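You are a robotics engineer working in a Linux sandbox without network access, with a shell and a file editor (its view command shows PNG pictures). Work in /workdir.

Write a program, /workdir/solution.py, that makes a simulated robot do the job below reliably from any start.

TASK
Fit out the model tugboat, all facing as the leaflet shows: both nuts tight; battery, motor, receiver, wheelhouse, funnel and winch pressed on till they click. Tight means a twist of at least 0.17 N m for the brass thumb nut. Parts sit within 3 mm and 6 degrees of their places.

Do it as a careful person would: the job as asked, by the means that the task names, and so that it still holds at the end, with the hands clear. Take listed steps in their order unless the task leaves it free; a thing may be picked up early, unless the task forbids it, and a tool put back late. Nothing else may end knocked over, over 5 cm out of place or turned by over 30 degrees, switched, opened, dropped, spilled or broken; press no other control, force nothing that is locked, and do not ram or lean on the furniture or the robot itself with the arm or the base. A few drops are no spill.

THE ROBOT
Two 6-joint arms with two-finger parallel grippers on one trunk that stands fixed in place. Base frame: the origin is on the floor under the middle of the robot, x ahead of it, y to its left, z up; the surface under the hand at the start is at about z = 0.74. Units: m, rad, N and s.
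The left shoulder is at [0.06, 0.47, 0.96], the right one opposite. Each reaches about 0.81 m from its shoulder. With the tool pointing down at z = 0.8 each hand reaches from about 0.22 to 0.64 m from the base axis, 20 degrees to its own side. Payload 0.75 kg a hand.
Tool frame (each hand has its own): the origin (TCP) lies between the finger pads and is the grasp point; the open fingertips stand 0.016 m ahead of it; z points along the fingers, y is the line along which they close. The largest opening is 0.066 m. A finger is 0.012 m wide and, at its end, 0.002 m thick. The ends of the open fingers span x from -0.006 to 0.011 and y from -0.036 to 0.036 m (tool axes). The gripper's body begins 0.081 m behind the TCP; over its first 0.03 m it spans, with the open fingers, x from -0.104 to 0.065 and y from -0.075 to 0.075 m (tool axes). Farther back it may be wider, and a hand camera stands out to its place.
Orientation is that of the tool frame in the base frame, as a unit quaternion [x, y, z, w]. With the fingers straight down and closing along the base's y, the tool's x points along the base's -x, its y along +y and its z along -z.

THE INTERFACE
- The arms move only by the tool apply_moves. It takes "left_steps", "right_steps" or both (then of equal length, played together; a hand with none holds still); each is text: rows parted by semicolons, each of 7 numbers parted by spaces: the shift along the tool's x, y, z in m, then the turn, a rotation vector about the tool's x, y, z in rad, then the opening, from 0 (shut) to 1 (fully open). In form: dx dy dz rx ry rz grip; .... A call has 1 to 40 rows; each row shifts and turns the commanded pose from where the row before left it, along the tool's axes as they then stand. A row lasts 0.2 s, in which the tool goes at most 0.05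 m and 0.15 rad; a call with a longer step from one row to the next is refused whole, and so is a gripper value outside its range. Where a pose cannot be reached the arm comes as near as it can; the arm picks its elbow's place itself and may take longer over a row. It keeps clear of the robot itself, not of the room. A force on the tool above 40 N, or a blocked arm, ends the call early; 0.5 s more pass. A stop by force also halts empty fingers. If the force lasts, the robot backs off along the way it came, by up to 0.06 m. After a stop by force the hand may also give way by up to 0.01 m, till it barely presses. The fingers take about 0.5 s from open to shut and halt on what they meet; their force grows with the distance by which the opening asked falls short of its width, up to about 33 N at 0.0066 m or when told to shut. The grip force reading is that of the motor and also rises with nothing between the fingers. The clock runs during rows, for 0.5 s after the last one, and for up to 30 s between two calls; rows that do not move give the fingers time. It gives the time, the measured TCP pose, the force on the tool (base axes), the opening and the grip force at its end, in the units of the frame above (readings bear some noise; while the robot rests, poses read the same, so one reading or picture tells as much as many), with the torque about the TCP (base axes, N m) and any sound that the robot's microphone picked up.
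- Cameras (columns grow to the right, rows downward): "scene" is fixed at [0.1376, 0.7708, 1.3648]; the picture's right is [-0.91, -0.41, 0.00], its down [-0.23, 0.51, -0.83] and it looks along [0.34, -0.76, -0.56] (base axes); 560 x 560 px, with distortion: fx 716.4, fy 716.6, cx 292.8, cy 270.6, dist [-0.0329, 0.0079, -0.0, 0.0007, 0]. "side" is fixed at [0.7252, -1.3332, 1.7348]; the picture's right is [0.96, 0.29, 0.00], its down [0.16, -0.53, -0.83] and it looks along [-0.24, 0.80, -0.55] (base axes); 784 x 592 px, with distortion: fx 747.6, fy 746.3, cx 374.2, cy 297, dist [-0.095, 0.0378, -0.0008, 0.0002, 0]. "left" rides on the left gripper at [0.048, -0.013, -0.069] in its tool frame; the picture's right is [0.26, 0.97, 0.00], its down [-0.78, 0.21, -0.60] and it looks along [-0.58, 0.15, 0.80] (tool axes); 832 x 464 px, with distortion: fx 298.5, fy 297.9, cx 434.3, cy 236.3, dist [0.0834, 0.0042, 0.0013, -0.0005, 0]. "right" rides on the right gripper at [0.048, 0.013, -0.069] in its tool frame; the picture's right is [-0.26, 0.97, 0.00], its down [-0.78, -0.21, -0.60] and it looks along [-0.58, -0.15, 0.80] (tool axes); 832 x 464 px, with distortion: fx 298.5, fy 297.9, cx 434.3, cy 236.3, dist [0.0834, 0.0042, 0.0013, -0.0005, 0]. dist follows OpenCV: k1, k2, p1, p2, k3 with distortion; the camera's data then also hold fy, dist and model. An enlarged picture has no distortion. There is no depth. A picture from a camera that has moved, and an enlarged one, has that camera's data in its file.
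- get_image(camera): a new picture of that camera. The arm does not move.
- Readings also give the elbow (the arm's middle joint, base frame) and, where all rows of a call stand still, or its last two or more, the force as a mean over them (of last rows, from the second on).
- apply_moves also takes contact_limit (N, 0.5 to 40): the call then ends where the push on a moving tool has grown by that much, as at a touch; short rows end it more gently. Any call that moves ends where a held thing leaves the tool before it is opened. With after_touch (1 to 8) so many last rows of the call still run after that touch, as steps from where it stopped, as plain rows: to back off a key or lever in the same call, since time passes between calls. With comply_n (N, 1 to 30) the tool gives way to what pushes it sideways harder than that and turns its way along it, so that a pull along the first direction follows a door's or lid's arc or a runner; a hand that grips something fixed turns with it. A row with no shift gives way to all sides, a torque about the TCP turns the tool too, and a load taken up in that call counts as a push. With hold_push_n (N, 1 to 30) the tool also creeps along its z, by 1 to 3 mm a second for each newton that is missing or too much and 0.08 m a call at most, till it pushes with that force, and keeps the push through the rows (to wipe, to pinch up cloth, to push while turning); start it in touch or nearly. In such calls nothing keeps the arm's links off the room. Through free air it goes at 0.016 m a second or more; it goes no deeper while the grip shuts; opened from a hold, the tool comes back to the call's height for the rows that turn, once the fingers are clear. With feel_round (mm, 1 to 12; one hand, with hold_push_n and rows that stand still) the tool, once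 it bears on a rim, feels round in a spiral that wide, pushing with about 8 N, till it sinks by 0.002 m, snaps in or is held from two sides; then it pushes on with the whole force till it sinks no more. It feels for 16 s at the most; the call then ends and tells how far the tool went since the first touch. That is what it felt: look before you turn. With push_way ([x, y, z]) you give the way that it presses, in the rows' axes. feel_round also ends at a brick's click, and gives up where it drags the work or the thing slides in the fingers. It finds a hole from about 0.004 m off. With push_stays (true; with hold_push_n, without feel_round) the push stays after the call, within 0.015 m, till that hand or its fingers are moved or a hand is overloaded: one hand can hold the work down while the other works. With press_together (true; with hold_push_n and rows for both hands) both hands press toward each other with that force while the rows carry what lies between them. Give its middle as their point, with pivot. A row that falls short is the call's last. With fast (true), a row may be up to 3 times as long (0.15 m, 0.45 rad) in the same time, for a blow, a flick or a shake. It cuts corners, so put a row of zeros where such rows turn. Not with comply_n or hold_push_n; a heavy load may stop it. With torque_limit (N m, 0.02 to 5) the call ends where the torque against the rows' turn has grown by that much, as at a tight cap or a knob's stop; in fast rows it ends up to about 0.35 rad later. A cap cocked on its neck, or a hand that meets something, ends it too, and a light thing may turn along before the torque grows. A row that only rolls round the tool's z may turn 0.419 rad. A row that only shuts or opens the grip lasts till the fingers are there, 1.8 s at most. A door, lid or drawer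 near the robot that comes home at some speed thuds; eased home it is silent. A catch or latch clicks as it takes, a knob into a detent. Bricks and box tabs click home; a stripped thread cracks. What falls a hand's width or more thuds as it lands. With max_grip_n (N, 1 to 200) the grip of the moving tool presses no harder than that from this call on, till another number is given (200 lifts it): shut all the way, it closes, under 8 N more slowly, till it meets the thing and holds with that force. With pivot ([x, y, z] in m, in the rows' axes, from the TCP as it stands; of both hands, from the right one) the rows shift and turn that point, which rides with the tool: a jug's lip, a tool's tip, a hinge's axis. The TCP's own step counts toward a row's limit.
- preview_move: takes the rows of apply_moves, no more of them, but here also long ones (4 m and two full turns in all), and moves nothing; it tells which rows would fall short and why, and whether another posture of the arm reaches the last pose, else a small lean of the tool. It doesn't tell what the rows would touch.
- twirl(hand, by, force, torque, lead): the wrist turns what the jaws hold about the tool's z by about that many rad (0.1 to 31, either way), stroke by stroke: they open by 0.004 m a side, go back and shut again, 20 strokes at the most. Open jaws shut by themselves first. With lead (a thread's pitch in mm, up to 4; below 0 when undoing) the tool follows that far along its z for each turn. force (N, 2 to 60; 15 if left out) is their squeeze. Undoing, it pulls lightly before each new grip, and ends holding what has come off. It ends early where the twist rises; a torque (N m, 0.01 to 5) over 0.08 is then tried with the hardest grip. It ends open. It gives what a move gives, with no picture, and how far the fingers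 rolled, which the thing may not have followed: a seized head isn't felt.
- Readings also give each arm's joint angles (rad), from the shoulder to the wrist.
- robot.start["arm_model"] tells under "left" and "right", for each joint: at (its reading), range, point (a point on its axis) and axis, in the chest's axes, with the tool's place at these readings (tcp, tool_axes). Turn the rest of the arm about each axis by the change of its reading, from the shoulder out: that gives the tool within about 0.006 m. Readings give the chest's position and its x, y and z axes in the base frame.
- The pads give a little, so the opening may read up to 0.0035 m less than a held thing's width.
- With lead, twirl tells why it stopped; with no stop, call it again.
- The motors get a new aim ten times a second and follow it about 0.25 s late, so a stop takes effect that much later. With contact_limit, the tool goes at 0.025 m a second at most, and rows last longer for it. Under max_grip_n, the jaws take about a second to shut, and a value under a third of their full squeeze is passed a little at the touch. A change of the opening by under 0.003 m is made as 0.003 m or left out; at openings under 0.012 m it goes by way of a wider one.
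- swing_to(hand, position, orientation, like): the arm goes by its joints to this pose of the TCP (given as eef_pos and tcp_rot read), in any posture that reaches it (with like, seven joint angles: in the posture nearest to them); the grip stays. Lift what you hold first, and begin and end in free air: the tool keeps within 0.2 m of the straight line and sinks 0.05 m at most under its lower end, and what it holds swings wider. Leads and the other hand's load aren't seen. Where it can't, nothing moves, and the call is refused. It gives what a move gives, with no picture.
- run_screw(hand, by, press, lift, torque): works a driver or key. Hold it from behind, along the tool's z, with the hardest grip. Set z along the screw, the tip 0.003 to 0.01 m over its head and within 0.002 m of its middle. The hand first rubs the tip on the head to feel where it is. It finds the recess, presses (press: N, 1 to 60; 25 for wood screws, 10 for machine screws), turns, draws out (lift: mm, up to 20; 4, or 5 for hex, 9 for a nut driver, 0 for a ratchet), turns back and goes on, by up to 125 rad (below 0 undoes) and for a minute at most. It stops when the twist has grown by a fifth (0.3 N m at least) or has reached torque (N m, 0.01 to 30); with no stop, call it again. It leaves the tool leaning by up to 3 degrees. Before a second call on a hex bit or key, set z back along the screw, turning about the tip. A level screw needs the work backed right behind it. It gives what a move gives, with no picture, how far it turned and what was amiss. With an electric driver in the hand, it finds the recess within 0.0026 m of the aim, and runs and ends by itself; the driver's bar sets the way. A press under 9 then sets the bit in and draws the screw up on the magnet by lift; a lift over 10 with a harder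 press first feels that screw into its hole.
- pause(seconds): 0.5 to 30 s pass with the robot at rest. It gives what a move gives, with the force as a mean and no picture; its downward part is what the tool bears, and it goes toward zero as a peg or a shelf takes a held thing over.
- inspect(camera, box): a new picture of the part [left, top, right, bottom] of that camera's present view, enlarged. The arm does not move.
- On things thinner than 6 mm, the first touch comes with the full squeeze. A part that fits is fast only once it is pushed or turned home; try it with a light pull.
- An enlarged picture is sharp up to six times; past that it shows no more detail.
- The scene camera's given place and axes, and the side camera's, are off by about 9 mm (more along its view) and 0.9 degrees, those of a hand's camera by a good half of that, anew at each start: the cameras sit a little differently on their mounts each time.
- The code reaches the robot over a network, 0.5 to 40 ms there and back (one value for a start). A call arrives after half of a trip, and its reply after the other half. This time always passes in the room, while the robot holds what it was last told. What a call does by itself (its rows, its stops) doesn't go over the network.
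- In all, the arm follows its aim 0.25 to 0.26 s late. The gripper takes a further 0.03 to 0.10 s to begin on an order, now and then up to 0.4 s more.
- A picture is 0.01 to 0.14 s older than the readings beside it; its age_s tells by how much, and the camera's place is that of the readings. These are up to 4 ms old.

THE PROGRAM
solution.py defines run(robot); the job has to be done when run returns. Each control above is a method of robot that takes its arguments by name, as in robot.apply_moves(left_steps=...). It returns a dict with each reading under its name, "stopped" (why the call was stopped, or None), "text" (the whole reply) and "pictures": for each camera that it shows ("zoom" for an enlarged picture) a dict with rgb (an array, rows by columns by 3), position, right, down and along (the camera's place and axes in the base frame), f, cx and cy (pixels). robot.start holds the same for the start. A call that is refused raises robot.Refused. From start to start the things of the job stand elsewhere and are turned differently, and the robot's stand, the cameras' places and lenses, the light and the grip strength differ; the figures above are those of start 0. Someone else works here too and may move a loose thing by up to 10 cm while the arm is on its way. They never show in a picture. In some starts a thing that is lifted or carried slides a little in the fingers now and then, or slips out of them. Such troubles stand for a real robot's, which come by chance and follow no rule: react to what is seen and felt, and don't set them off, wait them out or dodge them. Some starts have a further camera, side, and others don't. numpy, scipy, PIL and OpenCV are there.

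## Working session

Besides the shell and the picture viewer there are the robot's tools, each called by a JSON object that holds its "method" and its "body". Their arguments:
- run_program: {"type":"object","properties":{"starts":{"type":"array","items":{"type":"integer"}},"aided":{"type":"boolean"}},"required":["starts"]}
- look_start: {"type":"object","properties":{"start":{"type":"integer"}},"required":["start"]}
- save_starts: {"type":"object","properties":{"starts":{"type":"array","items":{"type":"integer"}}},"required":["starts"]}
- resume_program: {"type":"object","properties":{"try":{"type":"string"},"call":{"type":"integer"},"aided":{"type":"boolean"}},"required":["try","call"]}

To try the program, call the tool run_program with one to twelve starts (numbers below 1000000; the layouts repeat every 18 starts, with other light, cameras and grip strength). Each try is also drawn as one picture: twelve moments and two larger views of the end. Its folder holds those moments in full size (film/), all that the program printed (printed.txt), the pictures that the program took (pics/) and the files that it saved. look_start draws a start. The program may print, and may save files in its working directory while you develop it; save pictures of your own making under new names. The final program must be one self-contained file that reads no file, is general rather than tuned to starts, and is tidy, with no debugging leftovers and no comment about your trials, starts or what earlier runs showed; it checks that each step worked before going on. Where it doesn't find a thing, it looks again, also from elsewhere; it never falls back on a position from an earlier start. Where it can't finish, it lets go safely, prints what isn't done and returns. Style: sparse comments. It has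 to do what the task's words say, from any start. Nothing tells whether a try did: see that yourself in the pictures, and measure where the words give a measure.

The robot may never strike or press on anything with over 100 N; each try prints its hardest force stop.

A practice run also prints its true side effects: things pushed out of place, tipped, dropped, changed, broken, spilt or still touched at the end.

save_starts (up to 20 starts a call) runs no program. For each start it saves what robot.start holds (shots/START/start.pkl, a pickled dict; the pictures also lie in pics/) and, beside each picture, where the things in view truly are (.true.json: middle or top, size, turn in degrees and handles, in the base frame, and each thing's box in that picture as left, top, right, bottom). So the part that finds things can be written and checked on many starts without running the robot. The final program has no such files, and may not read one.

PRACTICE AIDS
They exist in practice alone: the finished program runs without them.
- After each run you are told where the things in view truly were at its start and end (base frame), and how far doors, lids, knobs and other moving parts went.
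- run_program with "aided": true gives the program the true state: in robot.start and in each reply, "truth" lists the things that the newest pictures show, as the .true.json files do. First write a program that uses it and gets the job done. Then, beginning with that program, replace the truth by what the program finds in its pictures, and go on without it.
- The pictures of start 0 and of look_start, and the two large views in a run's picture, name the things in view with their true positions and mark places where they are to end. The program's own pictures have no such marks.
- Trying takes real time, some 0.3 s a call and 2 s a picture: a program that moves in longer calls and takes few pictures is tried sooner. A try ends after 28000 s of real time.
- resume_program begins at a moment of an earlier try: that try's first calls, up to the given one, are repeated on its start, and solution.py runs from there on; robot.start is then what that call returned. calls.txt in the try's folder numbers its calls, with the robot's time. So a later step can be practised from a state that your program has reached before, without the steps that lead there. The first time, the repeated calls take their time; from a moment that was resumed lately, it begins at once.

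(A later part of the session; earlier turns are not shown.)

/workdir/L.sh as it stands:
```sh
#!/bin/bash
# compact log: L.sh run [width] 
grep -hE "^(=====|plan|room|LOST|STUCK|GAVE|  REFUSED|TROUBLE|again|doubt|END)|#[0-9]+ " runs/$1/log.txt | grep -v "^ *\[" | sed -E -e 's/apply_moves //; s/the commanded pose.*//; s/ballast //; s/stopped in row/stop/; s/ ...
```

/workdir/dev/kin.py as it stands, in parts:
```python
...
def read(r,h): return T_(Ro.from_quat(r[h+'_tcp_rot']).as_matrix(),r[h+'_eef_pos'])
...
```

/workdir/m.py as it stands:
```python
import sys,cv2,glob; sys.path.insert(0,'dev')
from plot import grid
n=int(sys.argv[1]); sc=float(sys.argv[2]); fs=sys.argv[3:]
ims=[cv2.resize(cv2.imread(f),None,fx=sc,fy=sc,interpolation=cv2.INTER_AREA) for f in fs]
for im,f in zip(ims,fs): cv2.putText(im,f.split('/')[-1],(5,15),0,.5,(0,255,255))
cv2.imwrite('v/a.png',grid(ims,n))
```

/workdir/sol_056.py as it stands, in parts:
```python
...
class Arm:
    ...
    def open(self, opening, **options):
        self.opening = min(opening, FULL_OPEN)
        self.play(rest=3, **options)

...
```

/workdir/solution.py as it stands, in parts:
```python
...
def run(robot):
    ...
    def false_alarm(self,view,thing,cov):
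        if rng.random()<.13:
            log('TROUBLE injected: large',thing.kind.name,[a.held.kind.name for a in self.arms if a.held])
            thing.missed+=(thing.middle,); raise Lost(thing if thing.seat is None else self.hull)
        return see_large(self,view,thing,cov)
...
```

{"method": "run_program", "body": {"starts": [132,115,104,109], "aided": true}}

```text
start 132: the program ran to its end; ended at 1641 s after 750 calls; force stops 0; side effects: none; picture: runs/057_start132/film.png
truly, at the start (base frame, m): open tugboat hull middle [0.451, 0.183, 0.788], turned 89.0 degrees; green tugboat deck middle [0.301, 0.186, 0.754], turned -92.0 degrees; blue rudder servo middle [0.563, -0.081, 0.754], turned 61.0 degrees; ballast bar middle [0.462, -0.142, 0.748], turned 9.0 degrees; ballast bar middle [0.541, -0.025, 0.748], turned 56.0 degrees; yellow battery pack middle [0.618, 0.174, 0.754], turned 78.0 degrees; drive motor middle [0.569, 0.258, 0.755], turned 30.0 degrees; red radio receiver middle [0.648, 0.427, 0.748], turned -126.0 degrees; brass thumb nut middle [0.502, -0.239, 0.748], turned 6.0 degrees; brass thumb nut middle [0.583, 0.115, 0.748], turned 172.0 degrees; white wheelhouse middle [0.273, 0.436, 0.762], turned -95.0 degrees; orange funnel middle [0.604, -0.011, 0.761], turned 98.0 degrees; towing winch middle [0.365, -0.076, 0.753], turned 96.0 degrees; capstan drum middle [0.443, -0.29, 0.778], turned -90.0 degrees
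truly, at the end (base frame, m): open tugboat hull middle [0.446, 0.187, 0.788], turned 88.0 degrees; green tugboat deck middle [0.446, 0.188, 0.836], turned 88.0 degrees; blue rudder servo middle [0.429, 0.288, 0.792], turned 88.0 degrees; ballast bar middle [0.411, 0.165, 0.786], turned -92.0 degrees; ballast bar middle [0.479, 0.162, 0.786], turned 88.0 degrees; yellow battery pack middle [0.445, 0.155, 0.793], turned 88.0 degrees; drive motor middle [0.447, 0.235, 0.793], turned 87.0 degrees; red radio receiver middle [0.443, 0.101, 0.786], turned 88.0 degrees; brass thumb nut middle [0.442, 0.067, 0.834], turned -155.0 degrees; brass thumb nut middle [0.45, 0.317, 0.834], turned 149.0 degrees; white wheelhouse middle [0.445, 0.141, 0.866], turned 88.0 degrees; orange funnel middle [0.446, 0.195, 0.865], turned -33.0 degrees; towing winch middle [0.448, 0.241, 0.857], turned -92.0 degrees; brass crown nut middle [0.313, -0.48, 0.748], turned 90.0 degrees; capstan bar middle [0.348, -0.675, 0.757], turned -88.0 degrees; planked capstan base middle [0.453, -0.45, 0.798], turned -90.0 degrees
Trying again: the hand met something on its way down
Trying again: the motor slipped out of the fingers
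Trying again: the wheelhouse slipped out of the fingers
Trying again: the fingers missed the funnel
undone []

start 115: the program ran to its end; ended at 1873 s after 862 calls; force stops 0; side effects: none; picture: runs/057_start115/film.png
truly, at the start (base frame, m): open tugboat hull middle [0.534, 0.239, 0.788], turned 84.0 degrees; green tugboat deck middle [0.311, 0.162, 0.754], turned -90.0 degrees; blue rudder servo middle [0.509, -0.255, 0.754], turned -79.0 degrees; ballast bar middle [0.502, -0.117, 0.748], turned 2.0 degrees; ballast bar middle [0.416, 0.189, 0.748], turned 117.0 degrees; yellow battery pack middle [0.415, 0.339, 0.754], turned -120.0 degrees; drive motor middle [0.507, 0.452, 0.755], turned 59.0 degrees; red radio receiver middle [0.244, 0.375, 0.748], turned 143.0 degrees; brass thumb nut middle [0.451, -0.014, 0.748], turned 142.0 degrees; brass thumb nut middle [0.576, 0.029, 0.748], turned 145.0 degrees; white wheelhouse middle [0.352, 0.421, 0.762], turned -110.0 degrees; orange funnel middle [0.409, 0.041, 0.761], turned 59.0 degrees; towing winch middle [0.302, -0.097, 0.753], turned -101.0 degrees; capstan drum middle [0.443, -0.29, 0.778], turned -90.0 degrees; tugboat leaflet middle [0.741, 0.087, 0.873], turned -95.0 degrees
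truly, at the end (base frame, m): open tugboat hull middle [0.516, 0.239, 0.788], turned 84.0 degrees; green tugboat deck middle [0.516, 0.238, 0.836], turned 84.0 degrees; blue rudder servo middle [0.506, 0.34, 0.792], turned 84.0 degrees; ballast bar middle [0.547, 0.212, 0.786], turned 84.0 degrees; ballast bar middle [0.48, 0.218, 0.786], turned -96.0 degrees; yellow battery pack middle [0.513, 0.206, 0.793], turned 85.0 degrees; drive motor middle [0.521, 0.287, 0.793], turned 84.0 degrees; red radio receiver middle [0.507, 0.153, 0.786], turned -96.0 degrees; brass thumb nut middle [0.504, 0.119, 0.834], turned 96.0 degrees; brass thumb nut middle [0.528, 0.368, 0.834], turned 116.0 degrees; white wheelhouse middle [0.512, 0.192, 0.866], turned 84.0 degrees; orange funnel middle [0.517, 0.246, 0.865], turned 35.0 degrees; towing winch middle [0.522, 0.291, 0.857], turned -95.0 degrees; brass crown nut middle [0.313, -0.48, 0.748], turned 90.0 degrees; planked capstan base middle [0.453, -0.45, 0.798], turned -90.0 degrees; capstan bar middle [0.348, -0.675, 0.757], turned -88.0 degrees
Trying again: the hand met something on its way down
Trying again: the hull is not where it was
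Trying again: the hand met something on its way down
Trying again: the hull is not where it was
Trying again: the hand met something on its way down
Trying again: the deck is not where it was
Trying again: the hand met something on its way down
Trying again: the hull is not where it was
Trying again: the hand met something on its way down
Trying again: the hand met something on its way down
Trying again: the hull is not where it was
Trying again: the hull is not where it was
Trying again: the hand met something on its way down
undone []

start 104: the program ran to its end; ended at 2195 s after 1005 calls; force stops 0; side effects: none; picture: runs/057_start104/film.png
truly, at the start (base frame, m): open tugboat hull middle [0.518, 0.011, 0.788], turned -90.0 degrees; green tugboat deck middle [0.375, 0.003, 0.754], turned -91.0 degrees; blue rudder servo middle [0.531, -0.267, 0.754], turned 163.0 degrees; ballast bar middle [0.478, -0.22, 0.748], turned -170.0 degrees; ballast bar middle [0.699, -0.249, 0.748], turned -129.0 degrees; yellow battery pack middle [0.43, 0.254, 0.754], turned -150.0 degrees; drive motor middle [0.624, 0.199, 0.755], turned 150.0 degrees; red radio receiver middle [0.578, 0.269, 0.748], turned 24.0 degrees; brass thumb nut middle [0.335, -0.303, 0.748], turned -64.0 degrees; brass thumb nut middle [0.359, -0.219, 0.748], turned -67.0 degrees; white wheelhouse middle [0.312, 0.265, 0.762], turned 146.0 degrees; orange funnel middle [0.611, -0.171, 0.761], turned 27.0 degrees; towing winch middle [0.604, -0.313, 0.753], turned 124.0 degrees; capstan drum middle [0.493, -0.44, 0.778], turned -90.0 degrees; planked capstan base middle [0.503, -0.6, 0.798], turned -90.0 degrees; brass crown nut middle [0.363, -0.63, 0.748], turned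 90.0 degrees
truly, at the end (base frame, m): open tugboat hull middle [0.363, 0.021, 0.788], turned -84.0 degrees; green tugboat deck middle [0.363, 0.022, 0.836], turned -84.0 degrees; blue rudder servo middle [0.394, -0.076, 0.792], turned -84.0 degrees; ballast bar middle [0.328, 0.041, 0.786], turned -84.0 degrees; ballast bar middle [0.395, 0.048, 0.786], turned 96.0 degrees; yellow battery pack middle [0.36, 0.053, 0.793], turned -84.0 degrees; drive motor middle [0.369, -0.027, 0.793], turned -84.0 degrees; red radio receiver middle [0.354, 0.107, 0.786], turned 96.0 degrees; brass thumb nut middle [0.377, -0.108, 0.834], turned -40.0 degrees; brass thumb nut middle [0.351, 0.141, 0.834], turned -154.0 degrees; white wheelhouse middle [0.358, 0.068, 0.866], turned -84.0 degrees; orange funnel middle [0.364, 0.014, 0.865], turned 77.0 degrees; towing winch middle [0.369, -0.032, 0.857], turned -84.0 degrees; brass crown nut middle [0.363, -0.63, 0.748], turned 90.0 degrees; capstan drum middle [0.493, -0.44, 0.778], turned -90.0 degrees; planked capstan base middle [0.503, -0.6, 0.798], turned -90.0 degrees
Trying again: the deck is not where it was
Trying again: the ballast bar is not where it was
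Trying again: the ballast bar is not where it was
Trying again: the motor is not where it was
Trying again: the hull is not where it was
Trying again: the hull is not where it was
Trying again: the funnel is not where it was
Trying again: the funnel is not where it was
Trying again: the hull is not where it was
undone []

start 109: the program ran to its end; ended at 1948 s after 922 calls; force stops 0; side effects: none; picture: runs/057_start109/film.png
truly, at the start (base frame, m): open tugboat hull middle [0.462, 0.078, 0.788], turned -91.0 degrees; green tugboat deck middle [0.281, 0.069, 0.754], turned -91.0 degrees; blue rudder servo middle [0.715, -0.284, 0.754], turned -17.0 degrees; ballast bar middle [0.569, 0.021, 0.748], turned 86.0 degrees; ballast bar middle [0.585, -0.119, 0.748], turned -122.0 degrees; yellow battery pack middle [0.33, 0.319, 0.754], turned 71.0 degrees; drive motor middle [0.439, 0.293, 0.755], turned -103.0 degrees; red radio receiver middle [0.611, 0.111, 0.748], turned 9.0 degrees; brass thumb nut middle [0.627, -0.216, 0.748], turned -80.0 degrees; brass thumb nut middle [0.362, -0.268, 0.748], turned -23.0 degrees; white wheelhouse middle [0.572, 0.32, 0.762], turned 18.0 degrees; orange funnel middle [0.409, -0.175, 0.761], turned -108.0 degrees; towing winch middle [0.54, -0.221, 0.753], turned 11.0 degrees; capstan drum middle [0.443, -0.39, 0.778], turned -90.0 degrees
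truly, at the end (base frame, m): open tugboat hull middle [0.39, 0.083, 0.788], turned -88.0 degrees; green tugboat deck middle [0.391, 0.082, 0.836], turned -88.0 degrees; blue rudder servo middle [0.414, -0.016, 0.792], turned -88.0 degrees; ballast bar middle [0.356, 0.105, 0.786], turned -88.0 degrees; ballast bar middle [0.424, 0.108, 0.786], turned 92.0 degrees; yellow battery pack middle [0.389, 0.116, 0.793], turned -88.0 degrees; drive motor middle [0.392, 0.035, 0.793], turned -88.0 degrees; red radio receiver middle [0.387, 0.17, 0.786], turned 92.0 degrees; brass thumb nut middle [0.386, 0.204, 0.834], turned 142.0 degrees; brass thumb nut middle [0.395, -0.046, 0.834], turned -167.0 degrees; white wheelhouse middle [0.39, 0.129, 0.866], turned -88.0 degrees; orange funnel middle [0.391, 0.075, 0.865], turned -88.0 degrees; towing winch middle [0.393, 0.029, 0.857], turned 92.0 degrees; brass crown nut middle [0.313, -0.58, 0.748], turned 90.0 degrees; capstan drum middle [0.443, -0.39, 0.778], turned -90.0 degrees; planked capstan base middle [0.453, -0.55, 0.798], turned -90.0 degrees
Trying again: the hand met something on its way down
Trying again: the hand met something on its way down
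Trying again: the hand met something on its way down
Trying again: the hand met something on its way down
Trying again: the hull is not where it was
Trying again: the hull is not where it was
Trying again: the hand met something on its way down
Trying again: the hand met something on its way down
Trying again: the hull is not where it was
Trying again: the hand met something on its way down
undone []
```

```bash
cd /workdir; cp sol_056.py solution.py; for r in runs/057_*; do echo == $r; grep -h "injected\|^again" $r/log.txt | sed 's/TROUBLE injected: //' | awk '{if($1=="again") printf "again %.2f %.2f | ",$2,$3; else printf "%s | ",$0}'; echo; python3 - $r <<'E'
import sys,re,numpy as np
L=open(sys.argv[1]+'/log.txt').read().split('\n')
s=''
for k in('hull','deck'):
    A=np.array([[float(x) for x in l.split()[2:5]] for l in L if l.startswith('locate '+k)])
    s+=f' | {k} n={len(A)} sup {np.sort(A[:,0])[:4]} med {np.median(A[:,0]):.2f} len {np.sort(A[:,1])[:4]} med {np.median(A[:,1]):.2f}'
print(s)
print([l for l in L if l.startswith('TIGHT')])
E
done; ./L.sh 057_start132
```

```text
== runs/057_start104
large deck [] | again 0.72 0.84 | small ballast bar | small motor | large hull ['motor'] | again 0.31 0.20 | again 0.67 0.56 | large deck [] | again 0.77 0.75 | small funnel | small funnel | large deck ['funnel'] | again 0.83 0.52 | 
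 | hull n=21 sup [0.54 0.61 0.62 0.62] med 0.66 len [0.42 0.43 0.45 0.46] med 0.61 | deck n=31 sup [0.56 0.64 0.64 0.65] med 0.80 len [0.53 0.55 0.56 0.57] med 0.77
['TIGHT None 0.189', 'TIGHT stopped in row 3 (left hand): the torque grew by the amount asked; the commanded pose is now the measured one -0.12', 'TIGHT None 0.276']
== runs/057_start109
large hull ['ballast bar'] | large hull ['motor'] | knock None | knock None | large hull ['receiver'] | knock None | knock None | large deck [] | again 0.88 0.76 | large deck [] | again 0.88 0.76 | knock thumb nut | knock None | large deck [] | again 0.86 0.70 | knock None | 
 | hull n=23 sup [0.61 0.61 0.62 0.63] med 0.68 len [0.54 0.55 0.55 0.58] med 0.62 | deck n=39 sup [0.6  0.65 0.65 0.66] med 0.82 len [0.49 0.49 0.56 0.57] med 0.67
['TIGHT stopped in row 3 (left hand): the torque grew by the amount asked; the commanded pose is now the measured one -0.167', 'TIGHT stopped in row 3 (right hand): the torque grew by the amount asked; the commanded pose is now the measured one -0.173']
== runs/057_start115
knock None | large hull [] | again 0.62 0.56 | knock None | large hull [] | again 0.63 0.51 | knock None | again 0.72 0.76 | knock battery | large hull ['battery'] | large hull ['servo'] | again 0.60 0.41 | knock None | large deck [] | again 0.80 0.67 | large deck [] | again 0.77 0.64 | knock None | 
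 | hull n=22 sup [0.43 0.54 0.55 0.55] med 0.65 len [0.29 0.37 0.39 0.4 ] med 0.54 | deck n=31 sup [0.32 0.59 0.64 0.65] med 0.72 len [0.06 0.54 0.56 0.56] med 0.62
['TIGHT stopped in row 3 (left hand): the torque grew by the amount asked; the commanded pose is now the measured one -0.205', 'TIGHT stopped in row 3 (left hand): the torque grew by the amount asked; the commanded pose is now the measured one -0.125']
== runs/057_start132
knock None | 
 | hull n=17 sup [0.4  0.55 0.55 0.56] med 0.62 len [0.21 0.35 0.35 0.5 ] med 0.57 | deck n=26 sup [0.54 0.58 0.6  0.61] med 0.74 len [0.37 0.51 0.52 0.52] med 0.58
['TIGHT stopped in row 4 (left hand): the torque grew by the amount asked; the commanded pose is now the measured one -0.13', 'TIGHT stopped in row 4 (left hand): the torque grew by the amount asked; the commanded pose is now the measured one -0.14']

 bar 47 t 217 | R 14 t-5 c0.1 | L 44 t5 c0.3 | 
 bar 91 t 282 | R 14 t25 c1.5 | L 44 t5 c0.5 | 
 battery 139 t 358 | L 56 t15 c1.5 | TROUBLE injected: knock None | TROUBLE the hand met something on its way down | L 56 t-15 c2.3 | #184 p27 snap | 
 motor 187 t 479 | L 26 t0 c1.2 | #200 {} | stop 5 : the held thing left the tool; | LOST the motor slipped out of the fingers | L 26 t-10 c1.1 | #233 feel | the L : [-0.0005, 0.0014, -0.0003] | #235 p22 snap | 
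 servo 239 t 617 | R 12 t20 c0.9 | L 12 t5 c0.2 | 
 receiver 287 t 715 | L 32 t5 c1.1 | #309 p22 snap | 
 deck 312 t 756 | L 44 t0 c0.0 | 
 thumb nut 338 t 795 | R 25 t-10 c0.3 | L 25 t0 c0.4 | #450 tq0.13 | #463 tq0.25 | 
 thumb nut 465 t 1066 | L 25 t15 c1.7 | L 25 t0 c0.2 | #592 tq0.13 | #597 tq0.25 | 
 wheelhouse 599 t 1296 | L 40 t0 c0.0 | LOST the wheelhouse slipped out of the fingers | L 40 t10 c0.7 | #643 feel | the L : [-0.001, 0.0004, -0.0053] stop 2 (left hand): sank; | #645 p22 snap | 
 funnel 649 t 1476 | R 26 t42 c2.7 | TROUBLE missed | R 26 t-43 c2.7 | L 26 t-5 c0.3 | #721 p14 snap | 
 winch 724 t 1612 | L 28 t10 c2.6 | #743 p14 snap | 
```

```bash
cd /workdir; cmp solution.py sol_056.py && diff sol_055.py solution.py
```

```text
1968,1969c1968,1969
<         found = self.locate(view, thing, cov)
<         if found.support < 0.36 or found.lengthwise < 0.24 / (1 + len(thing.missed)):
---
>         found, strict = self.locate(view, thing, cov), 1 / (1 + len(thing.missed))
>         if found.support < 0.24 + 0.12 * strict or found.lengthwise < 0.24 * strict:
2116c2116,2120
<         arm.travel(T @ inv(arm.grip), functools.partial(self.planner(arm.held).heights, arm), 0.022)
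---
>         """Low over the things in between, or high where it is not sure what stands in the way."""
>         if self.hull.lost or self.deck.lost or arm.knocks:
>             arm.travel(T @ inv(arm.grip), pace=0.022)
>         else:
>             arm.travel(T @ inv(arm.grip), functools.partial(self.planner(arm.held).heights, arm), 0.022)
2155,2164c2159,2168
<         """Carries the held part to just over its seat, and measures both."""
<         kind = arm.held.kind
<         heights = [kind.depth + 14 * MM]
<         if seat[2, 3] < RIM_Z * MM:
<             heights.insert(0, (STUD_TOP + 10) * MM - seat[2, 3])
<         for height in heights:
<             if height is heights[0]:
<                 self.carry(arm, raised(self.hull.T @ seat, height))
<             else:
<                 arm.descend(raised(self.hull.T @ seat, height) @ inv(arm.grip))
---
>         """Carries the held part to just over its seat, and measures both. From close by the hull may be too dim."""
>         kind, inside = arm.held.kind, seat[2, 3] < RIM_Z * MM
>         close = kind.depth + 14 * MM
>         self.carry(arm, raised(self.hull.T @ seat, (STUD_TOP + 10) * MM - seat[2, 3] if inside else close))
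>         view = arm.picture()
>         self.see_held(view)
>         if kind is not DECK:
>             self.see_boat(view)
>         if inside:
>             arm.descend(raised(self.hull.T @ seat, close) @ inv(arm.grip))
2167c2171
<             if kind is not DECK:
---
>             with contextlib.suppress(Lost):
```

{"method": "run_program", "body": {"starts": [120,121,122,123,125,142,150,127]}}

```text
start 120: the program ran to its end; ended at 1623 s after 799 calls; force stops 0; side effects: none; picture: runs/058_start120/film.png
truly, at the start (base frame, m): open tugboat hull middle [0.468, 0.062, 0.788], turned -92.0 degrees; green tugboat deck middle [0.287, 0.06, 0.754], turned -89.0 degrees; blue rudder servo middle [0.566, -0.092, 0.754], turned 7.0 degrees; ballast bar middle [0.463, -0.201, 0.748], turned 94.0 degrees; ballast bar middle [0.398, -0.157, 0.748], turned -149.0 degrees; yellow battery pack middle [0.319, 0.269, 0.754], turned 89.0 degrees; drive motor middle [0.571, 0.282, 0.755], turned -112.0 degrees; red radio receiver middle [0.449, 0.29, 0.748], turned -83.0 degrees; brass thumb nut middle [0.721, -0.175, 0.748], turned 77.0 degrees; brass thumb nut middle [0.254, -0.213, 0.748], turned -165.0 degrees; white wheelhouse middle [0.576, 0.179, 0.762], turned 9.0 degrees; orange funnel middle [0.575, -0.035, 0.761], turned 177.0 degrees; towing winch middle [0.409, -0.238, 0.753], turned 175.0 degrees; capstan drum middle [0.443, -0.39, 0.778], turned -90.0 degrees; tugboat leaflet middle [0.748, 0.111, 0.873], turned -92.0 degrees; planked capstan base middle [0.453, -0.55, 0.798], turned -90.0 degrees
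truly, at the end (base frame, m): open tugboat hull middle [0.383, 0.068, 0.788], turned -89.0 degrees; green tugboat deck middle [0.383, 0.069, 0.836], turned -89.0 degrees; blue rudder servo middle [0.404, -0.031, 0.792], turned -90.0 degrees; ballast bar middle [0.416, 0.092, 0.786], turned 91.0 degrees; ballast bar middle [0.349, 0.091, 0.786], turned -89.0 degrees; yellow battery pack middle [0.382, 0.101, 0.793], turned -89.0 degrees; drive motor middle [0.383, 0.02, 0.793], turned -89.0 degrees; brass thumb nut middle [0.381, 0.189, 0.834], turned 37.0 degrees; brass thumb nut middle [0.384, -0.061, 0.834], turned 76.0 degrees; white wheelhouse middle [0.382, 0.115, 0.866], turned -89.0 degrees; orange funnel middle [0.383, 0.061, 0.865], turned -158.0 degrees; towing winch middle [0.384, 0.015, 0.857], turned -89.0 degrees; brass crown nut middle [0.313, -0.58, 0.748], turned 90.0 degrees; capstan drum middle [0.443, -0.39, 0.778], turned -90.0 degrees; planked capstan base middle [0.453, -0.55, 0.798], turned -90.0 degrees; capstan bar middle [0.348, -0.775, 0.757], turned -88.0 degrees
Trying again: the thumb nut slipped out of the fingers
The tugboat is fitted out.

start 121: the program ran to its end; ended at 1584 s after 750 calls; force stops 0; side effects: none; picture: runs/058_start121/film.png
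truly, at the start (base frame, m): open tugboat hull middle [0.426, 0.137, 0.788], turned -90.0 degrees; green tugboat deck middle [0.28, 0.097, 0.754], turned -91.0 degrees; blue rudder servo middle [0.312, -0.185, 0.754], turned 143.0 degrees; ballast bar middle [0.317, -0.132, 0.748], turned 75.0 degrees; ballast bar middle [0.542, 0.139, 0.748], turned 132.0 degrees; yellow battery pack middle [0.533, 0.283, 0.754], turned 156.0 degrees; drive motor middle [0.404, 0.346, 0.755], turned -18.0 degrees; red radio receiver middle [0.54, 0.064, 0.748], turned 90.0 degrees; brass thumb nut middle [0.389, -0.102, 0.748], turned 37.0 degrees; brass thumb nut middle [0.564, 0.013, 0.748], turned -115.0 degrees; white wheelhouse middle [0.307, 0.342, 0.762], turned 22.0 degrees; orange funnel middle [0.534, -0.161, 0.761], turned 120.0 degrees; towing winch middle [0.381, -0.268, 0.753], turned 133.0 degrees; capstan drum middle [0.393, -0.34, 0.778], turned -90.0 degrees; tugboat leaflet middle [0.71, 0.158, 0.873], turned -93.0 degrees
truly, at the end (base frame, m): open tugboat hull middle [0.384, 0.144, 0.788], turned -87.0 degrees; green tugboat deck middle [0.384, 0.145, 0.836], turned -87.0 degrees; blue rudder servo middle [0.409, 0.045, 0.792], turned -87.0 degrees; ballast bar middle [0.349, 0.166, 0.786], turned -87.0 degrees; ballast bar middle [0.417, 0.169, 0.786], turned 93.0 degrees; yellow battery pack middle [0.382, 0.177, 0.793], turned -87.0 degrees; drive motor middle [0.386, 0.096, 0.793], turned -87.0 degrees; red radio receiver middle [0.38, 0.23, 0.786], turned 93.0 degrees; brass thumb nut middle [0.39, 0.015, 0.834], turned 68.0 degrees; brass thumb nut middle [0.378, 0.264, 0.834], turned -50.0 degrees; white wheelhouse middle [0.382, 0.191, 0.866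], turned -87.0 degrees; orange funnel middle [0.385, 0.137, 0.865], turned -15.0 degrees; towing winch middle [0.387, 0.091, 0.857], turned -87.0 degrees; brass crown nut middle [0.263, -0.53, 0.748], turned 90.0 degrees; planked capstan base middle [0.403, -0.5, 0.798], turned -90.0 degrees; capstan drum middle [0.393, -0.34, 0.778], turned -90.0 degrees
The tugboat is fitted out.

start 122: the program ran to its end; ended at 1560 s after 754 calls; force stops 0; side effects: none; picture: runs/058_start122/film.png
truly, at the start (base frame, m): open tugboat hull middle [0.518, 0.012, 0.788], turned -90.0 degrees; green tugboat deck middle [0.375, 0.003, 0.754], turned -91.0 degrees; blue rudder servo middle [0.531, -0.267, 0.754], turned 163.0 degrees; ballast bar middle [0.478, -0.22, 0.748], turned -170.0 degrees; ballast bar middle [0.699, -0.249, 0.748], turned -129.0 degrees; yellow battery pack middle [0.43, 0.254, 0.754], turned -150.0 degrees; drive motor middle [0.624, 0.199, 0.755], turned 150.0 degrees; red radio receiver middle [0.578, 0.269, 0.748], turned 24.0 degrees; brass thumb nut middle [0.335, -0.303, 0.748], turned -64.0 degrees; brass thumb nut middle [0.359, -0.218, 0.748], turned -67.0 degrees; white wheelhouse middle [0.312, 0.265, 0.762], turned 146.0 degrees; orange funnel middle [0.611, -0.17, 0.761], turned 27.0 degrees; towing winch middle [0.604, -0.313, 0.753], turned 124.0 degrees; capstan drum middle [0.493, -0.44, 0.778], turned -90.0 degrees
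truly, at the end (base frame, m): open tugboat hull middle [0.354, 0.018, 0.788], turned -82.0 degrees; green tugboat deck middle [0.353, 0.019, 0.836], turned -82.0 degrees; blue rudder servo middle [0.388, -0.077, 0.792], turned -82.0 degrees; ballast bar middle [0.317, 0.037, 0.786], turned -82.0 degrees; ballast bar middle [0.384, 0.046, 0.786], turned -82.0 degrees; yellow battery pack middle [0.35, 0.051, 0.793], turned -82.0 degrees; drive motor middle [0.361, -0.029, 0.793], turned -82.0 degrees; red radio receiver middle [0.342, 0.104, 0.786], turned 98.0 degrees; brass thumb nut middle [0.372, -0.11, 0.834], turned -36.0 degrees; brass thumb nut middle [0.338, 0.138, 0.834], turned 104.0 degrees; white wheelhouse middle [0.347, 0.065, 0.866], turned -82.0 degrees; orange funnel middle [0.355, 0.011, 0.865], turned 96.0 degrees; towing winch middle [0.361, -0.034, 0.857], turned -82.0 degrees; brass crown nut middle [0.363, -0.63, 0.748], turned 90.0 degrees; capstan drum middle [0.493, -0.44, 0.778], turned -90.0 degrees; planked capstan base middle [0.503, -0.6, 0.798], turned -90.0 degrees
Trying again: the battery is not where it was
The tugboat is fitted out.

start 123: the program ran to its end; ended at 1423 s after 695 calls; force stops 0; side effects: none; picture: runs/058_start123/film.png
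truly, at the start (base frame, m): open tugboat hull middle [0.469, 0.096, 0.788], turned -92.0 degrees; green tugboat deck middle [0.304, 0.028, 0.754], turned 96.0 degrees; blue rudder servo middle [0.582, 0.137, 0.754], turned -80.0 degrees; ballast bar middle [0.495, -0.109, 0.748], turned -46.0 degrees; ballast bar middle [0.607, -0.077, 0.748], turned -45.0 degrees; yellow battery pack middle [0.356, 0.317, 0.754], turned -55.0 degrees; drive motor middle [0.455, 0.321, 0.755], turned -121.0 degrees; red radio receiver middle [0.258, 0.261, 0.748], turned -153.0 degrees; brass thumb nut middle [0.374, -0.267, 0.748], turned 69.0 degrees; brass thumb nut middle [0.442, -0.268, 0.748], turned -133.0 degrees; white wheelhouse middle [0.594, 0.209, 0.762], turned -61.0 degrees; orange funnel middle [0.558, -0.284, 0.761], turned -160.0 degrees; towing winch middle [0.346, -0.187, 0.753], turned -36.0 degrees; capstan drum middle [0.443, -0.39, 0.778], turned -90.0 degrees
truly, at the end (base frame, m): open tugboat hull middle [0.386, 0.097, 0.788], turned -89.0 degrees; green tugboat deck middle [0.387, 0.096, 0.836], turned -89.0 degrees; blue rudder servo middle [0.407, -0.002, 0.792], turned -89.0 degrees; ballast bar middle [0.352, 0.12, 0.786], turned 90.0 degrees; ballast bar middle [0.42, 0.12, 0.786], turned 91.0 degrees; yellow battery pack middle [0.386, 0.129, 0.793], turned -90.0 degrees; drive motor middle [0.387, 0.049, 0.793], turned -89.0 degrees; red radio receiver middle [0.386, 0.183, 0.786], turned 91.0 degrees; brass thumb nut middle [0.385, 0.217, 0.834], turned -171.0 degrees; brass thumb nut middle [0.388, -0.033, 0.834], turned -150.0 degrees; white wheelhouse middle [0.387, 0.143, 0.866], turned -89.0 degrees; orange funnel middle [0.387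, 0.089, 0.865], turned -90.0 degrees; towing winch middle [0.388, 0.043, 0.857], turned -89.0 degrees; brass crown nut middle [0.313, -0.58, 0.748], turned 90.0 degrees; capstan drum middle [0.443, -0.39, 0.778], turned -90.0 degrees; planked capstan base middle [0.453, -0.55, 0.798], turned -90.0 degrees
Trying again: the ballast bar is not where it was
The tugboat is fitted out.

start 125: the program ran to its end; ended at 1599 s after 763 calls; force stops 0; side effects: none; picture: runs/058_start125/film.png
truly, at the start (base frame, m): open tugboat hull middle [0.461, 0.141, 0.788], turned -86.0 degrees; green tugboat deck middle [0.3, 0.094, 0.754], turned -85.0 degrees; blue rudder servo middle [0.363, -0.226, 0.754], turned 63.0 degrees; ballast bar middle [0.586, -0.179, 0.748], turned -128.0 degrees; ballast bar middle [0.607, 0.091, 0.748], turned 148.0 degrees; yellow battery pack middle [0.587, 0.368, 0.754], turned -84.0 degrees; drive motor middle [0.613, 0.17, 0.755], turned -121.0 degrees; red radio receiver middle [0.309, 0.293, 0.748], turned -81.0 degrees; brass thumb nut middle [0.478, -0.065, 0.748], turned 47.0 degrees; brass thumb nut middle [0.464, -0.119, 0.748], turned -35.0 degrees; white wheelhouse middle [0.4, 0.357, 0.762], turned -160.0 degrees; orange funnel middle [0.318, -0.104, 0.761], turned -176.0 degrees; towing winch middle [0.552, -0.115, 0.753], turned -138.0 degrees; capstan drum middle [0.443, -0.34, 0.778], turned -90.0 degrees; planked capstan base middle [0.453, -0.5, 0.798], turned -90.0 degrees; brass crown nut middle [0.313, -0.53, 0.748], turned 90.0 degrees
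truly, at the end (base frame, m): open tugboat hull middle [0.381, 0.143, 0.788], turned -84.0 degrees; green tugboat deck middle [0.381, 0.143, 0.836], turned -84.0 degrees; blue rudder servo middle [0.411, 0.046, 0.792], turned -84.0 degrees; ballast bar middle [0.345, 0.163, 0.786], turned 96.0 degrees; ballast bar middle [0.412, 0.17, 0.786], turned 96.0 degrees; yellow battery pack middle [0.377, 0.175, 0.793], turned -84.0 degrees; drive motor middle [0.386, 0.095, 0.793], turned -84.0 degrees; red radio receiver middle [0.372, 0.229, 0.786], turned -84.0 degrees; brass thumb nut middle [0.368, 0.263, 0.834], turned 63.0 degrees; brass thumb nut middle [0.394, 0.014, 0.834], turned -10.0 degrees; white wheelhouse middle [0.377, 0.189, 0.866], turned -84.0 degrees; orange funnel middle [0.382, 0.135, 0.865], turned 179.0 degrees; towing winch middle [0.387, 0.09, 0.857], turned 96.0 degrees; brass crown nut middle [0.313, -0.53, 0.748], turned 90.0 degrees; planked capstan base middle [0.453, -0.5, 0.798], turned -90.0 degrees; capstan drum middle [0.443, -0.34, 0.778], turned -90.0 degrees
Trying again: the receiver is not where it was
The tugboat is fitted out.

start 142: the program ran to its end; ended at 1532 s after 743 calls; force stops 0; side effects: none; picture: runs/058_start142/film.png
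truly, at the start (base frame, m): open tugboat hull middle [0.509, -0.023, 0.788], turned -91.0 degrees; green tugboat deck middle [0.325, 0.039, 0.754], turned 92.0 degrees; blue rudder servo middle [0.46, -0.271, 0.754], turned -174.0 degrees; ballast bar middle [0.63, -0.099, 0.748], turned 98.0 degrees; ballast bar middle [0.502, -0.244, 0.748], turned -86.0 degrees; yellow battery pack middle [0.441, 0.225, 0.754], turned 13.0 degrees; drive motor middle [0.279, 0.238, 0.755], turned -6.0 degrees; red radio receiver middle [0.529, 0.225, 0.748], turned 74.0 degrees; brass thumb nut middle [0.348, -0.25, 0.748], turned 59.0 degrees; brass thumb nut middle [0.25, -0.187, 0.748], turned 144.0 degrees; white wheelhouse middle [0.665, 0.195, 0.762], turned -117.0 degrees; orange funnel middle [0.425, -0.383, 0.761], turned -72.0 degrees; towing winch middle [0.291, -0.304, 0.753], turned 40.0 degrees; capstan drum middle [0.443, -0.49, 0.778], turned -90.0 degrees
truly, at the end (base frame, m): open tugboat hull middle [0.379, -0.021, 0.788], turned -92.0 degrees; green tugboat deck middle [0.38, -0.02, 0.836], turned -92.0 degrees; blue rudder servo middle [0.396, -0.121, 0.792], turned -92.0 degrees; ballast bar middle [0.414, 0.002, 0.786], turned 89.0 degrees; yellow battery pack middle [0.38, 0.011, 0.793], turned -92.0 degrees; drive motor middle [0.378, -0.069, 0.793], turned -92.0 degrees; red radio receiver middle [0.382, 0.065, 0.786], turned 88.0 degrees; brass thumb nut middle [0.375, -0.15, 0.834], turned -144.0 degrees; brass thumb nut middle [0.383, 0.099, 0.834], turned 74.0 degrees; white wheelhouse middle [0.381, 0.026, 0.866], turned -92.0 degrees; orange funnel middle [0.38, -0.028, 0.865], turned 77.0 degrees; towing winch middle [0.378, -0.074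, 0.857], turned -92.0 degrees; capstan drum middle [0.443, -0.49, 0.778], turned -90.0 degrees; brass crown nut middle [0.313, -0.68, 0.748], turned 90.0 degrees; planked capstan base middle [0.453, -0.65, 0.798], turned -90.0 degrees
The tugboat is fitted out.

start 150: the program ran to its end; ended at 1429 s after 670 calls; force stops 0; side effects: none; picture: runs/058_start150/film.png
truly, at the start (base frame, m): open tugboat hull middle [0.451, 0.183, 0.788], turned 89.0 degrees; green tugboat deck middle [0.301, 0.186, 0.754], turned -92.0 degrees; blue rudder servo middle [0.563, -0.081, 0.754], turned 61.0 degrees; ballast bar middle [0.462, -0.142, 0.748], turned 9.0 degrees; ballast bar middle [0.541, -0.025, 0.748], turned 56.0 degrees; yellow battery pack middle [0.618, 0.174, 0.754], turned 78.0 degrees; drive motor middle [0.569, 0.258, 0.755], turned 30.0 degrees; red radio receiver middle [0.648, 0.427, 0.748], turned -126.0 degrees; brass thumb nut middle [0.502, -0.239, 0.748], turned 6.0 degrees; brass thumb nut middle [0.583, 0.115, 0.748], turned 172.0 degrees; white wheelhouse middle [0.273, 0.436, 0.762], turned -95.0 degrees; orange funnel middle [0.604, -0.011, 0.761], turned 98.0 degrees; towing winch middle [0.365, -0.076, 0.753], turned 96.0 degrees; capstan drum middle [0.443, -0.29, 0.778], turned -90.0 degrees
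truly, at the end (base frame, m): open tugboat hull middle [0.448, 0.183, 0.788], turned 89.0 degrees; green tugboat deck middle [0.448, 0.182, 0.836], turned 89.0 degrees; blue rudder servo middle [0.43, 0.283, 0.792], turned 88.0 degrees; ballast bar middle [0.413, 0.16, 0.786], turned -91.0 degrees; ballast bar middle [0.481, 0.159, 0.786], turned 89.0 degrees; yellow battery pack middle [0.447, 0.151, 0.793], turned 89.0 degrees; drive motor middle [0.449, 0.231, 0.793], turned 89.0 degrees; red radio receiver middle [0.446, 0.097, 0.786], turned 89.0 degrees; brass thumb nut middle [0.445, 0.063, 0.834], turned -131.0 degrees; brass thumb nut middle [0.451, 0.312, 0.834], turned 89.0 degrees; white wheelhouse middle [0.447, 0.136, 0.866], turned 89.0 degrees; orange funnel middle [0.449, 0.19, 0.865], turned -134.0 degrees; towing winch middle [0.45, 0.236, 0.857], turned 89.0 degrees; brass crown nut middle [0.313, -0.48, 0.748], turned 90.0 degrees; capstan bar middle [0.348, -0.675, 0.757], turned -88.0 degrees; planked capstan base middle [0.453, -0.45, 0.798], turned -90.0 degrees
The tugboat is fitted out.

start 127: the program ran to its end; ended at 1647 s after 784 calls; force stops 0; side effects: none; picture: runs/058_start127/film.png
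truly, at the start (base frame, m): open tugboat hull middle [0.462, 0.078, 0.788], turned -91.0 degrees; green tugboat deck middle [0.281, 0.068, 0.754], turned -91.0 degrees; blue rudder servo middle [0.715, -0.284, 0.754], turned -17.0 degrees; ballast bar middle [0.569, 0.021, 0.748], turned 86.0 degrees; ballast bar middle [0.585, -0.12, 0.748], turned -122.0 degrees; yellow battery pack middle [0.33, 0.319, 0.754], turned 71.0 degrees; drive motor middle [0.439, 0.293, 0.755], turned -103.0 degrees; red radio receiver middle [0.611, 0.111, 0.748], turned 9.0 degrees; brass thumb nut middle [0.627, -0.216, 0.748], turned -80.0 degrees; brass thumb nut middle [0.362, -0.268, 0.748], turned -23.0 degrees; white wheelhouse middle [0.572, 0.319, 0.762], turned 18.0 degrees; orange funnel middle [0.409, -0.175, 0.761], turned -108.0 degrees; towing winch middle [0.54, -0.221, 0.753], turned 11.0 degrees; capstan drum middle [0.443, -0.39, 0.778], turned -90.0 degrees
truly, at the end (base frame, m): open tugboat hull middle [0.381, 0.086, 0.788], turned -89.0 degrees; green tugboat deck middle [0.381, 0.085, 0.836], turned -89.0 degrees; blue rudder servo middle [0.404, -0.013, 0.792], turned -89.0 degrees; ballast bar middle [0.346, 0.108, 0.786], turned -88.0 degrees; ballast bar middle [0.414, 0.11, 0.786], turned -89.0 degrees; yellow battery pack middle [0.38, 0.118, 0.793], turned -89.0 degrees; drive motor middle [0.382, 0.038, 0.793], turned -88.0 degrees; red radio receiver middle [0.379, 0.172, 0.786], turned 91.0 degrees; brass thumb nut middle [0.378, 0.206, 0.834], turned 73.0 degrees; brass thumb nut middle [0.384, -0.044, 0.834], turned 31.0 degrees; white wheelhouse middle [0.38, 0.132, 0.866], turned -89.0 degrees; orange funnel middle [0.381, 0.078,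 0.865], turned 135.0 degrees; towing winch middle [0.382, 0.032, 0.857], turned 91.0 degrees; brass crown nut middle [0.313, -0.58, 0.748], turned 90.0 degrees; capstan drum middle [0.443, -0.39, 0.778], turned -90.0 degrees; planked capstan base middle [0.453, -0.55, 0.798], turned -90.0 degrees
The tugboat is fitted out.
```

```bash
cd /workdir; cat > dev/predeck.py <<'E'
import sys,glob,os,json,cv2,numpy as np
out=[]
for r in sys.argv[1:]:
    fs=sorted(f for f in glob.glob(f'/workdir/runs/{r}/pics/*.png') if 'zoom' not in f and not os.path.basename(f).startswith('000'))
    fs.sort(key=lambda f:int(os.path.basename(f).split('_')[0]))
    def green(f):
        a=cv2.imread(f).astype(int); return ((a[...,1]>a[...,0]+12)&(a[...,1]>a[...,2]+12)).mean()
    g=[green(f) for f in fs]
    k=next(i for i in range(30,len(fs)-1) if g[i]>.13 and g[i+1]>.13)
    for f in fs[k-2:k]:
        im=cv2.imread(f); cv2.putText(im,r+' '+os.path.basename(f),(5,20),0,.7,(0,255,255),2); out.append(cv2.resize(im,None,fx=.8,fy=.8,interpolation=cv2.INTER_AREA))
cv2.imwrite('/workdir/v/a.png',np.vstack([np.hstack(out[i:i+2]) for i in range(0,len(out),2)]))
E
python3 dev/predeck.py 058_start120 058_start142
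```

```text
Traceback (most recent call last):
  File "/workdir/dev/predeck.py", line 9, in <module>
    k=next(i for i in range(30,len(fs)-1) if g[i]>.13 and g[i+1]>.13)
StopIteration
```

View /workdir/v/a.png

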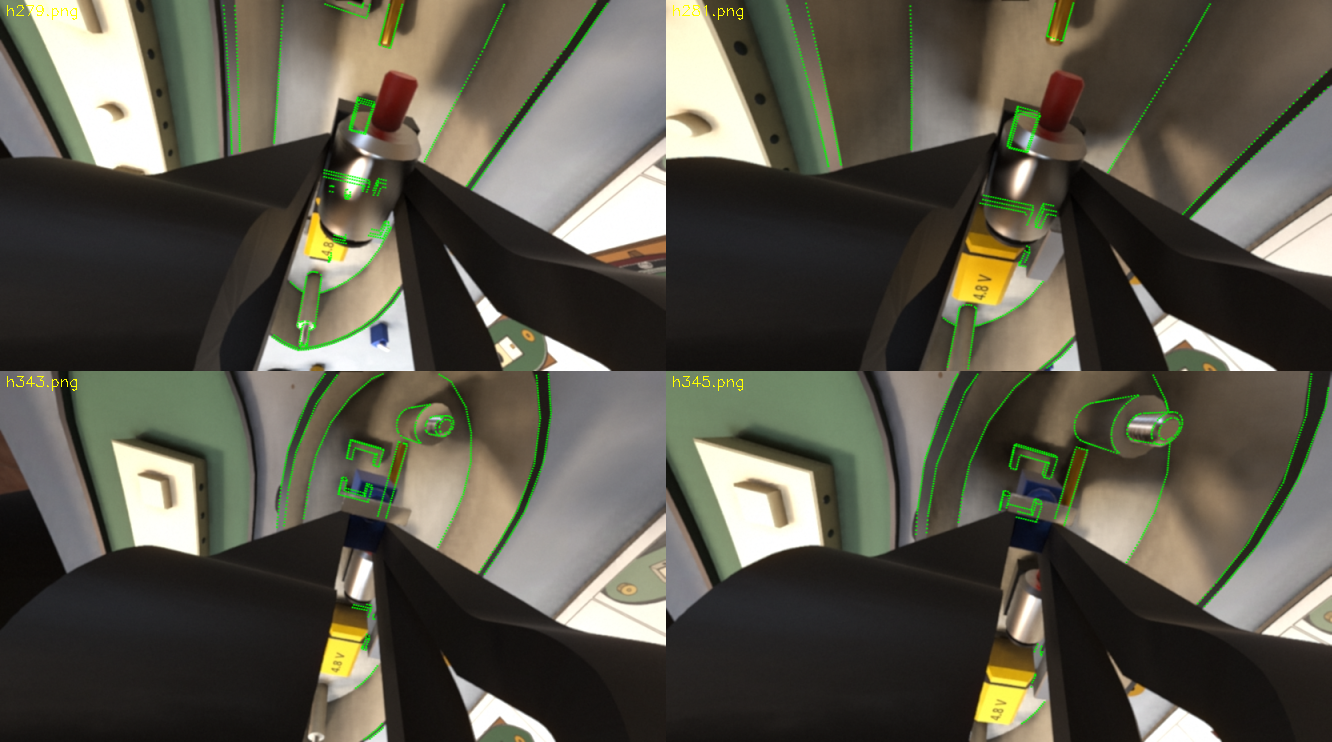

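```bash
cd /workdir; A=$(ls runs/058_start120/pics/*.png | awk -F/ '{split($NF,a,"_"); if(a[1]+0>=340 && a[1]+0<=440) print}' | head -16); B=$(ls runs/058_start142/pics/*.png | awk -F/ '{split($NF,a,"_"); if(a[1]+0>=330 && a[1]+0<=440) print}' | head -16); python3 m.py 4 0.4 $A $B; echo $A | wc -w
```

```text
14
```

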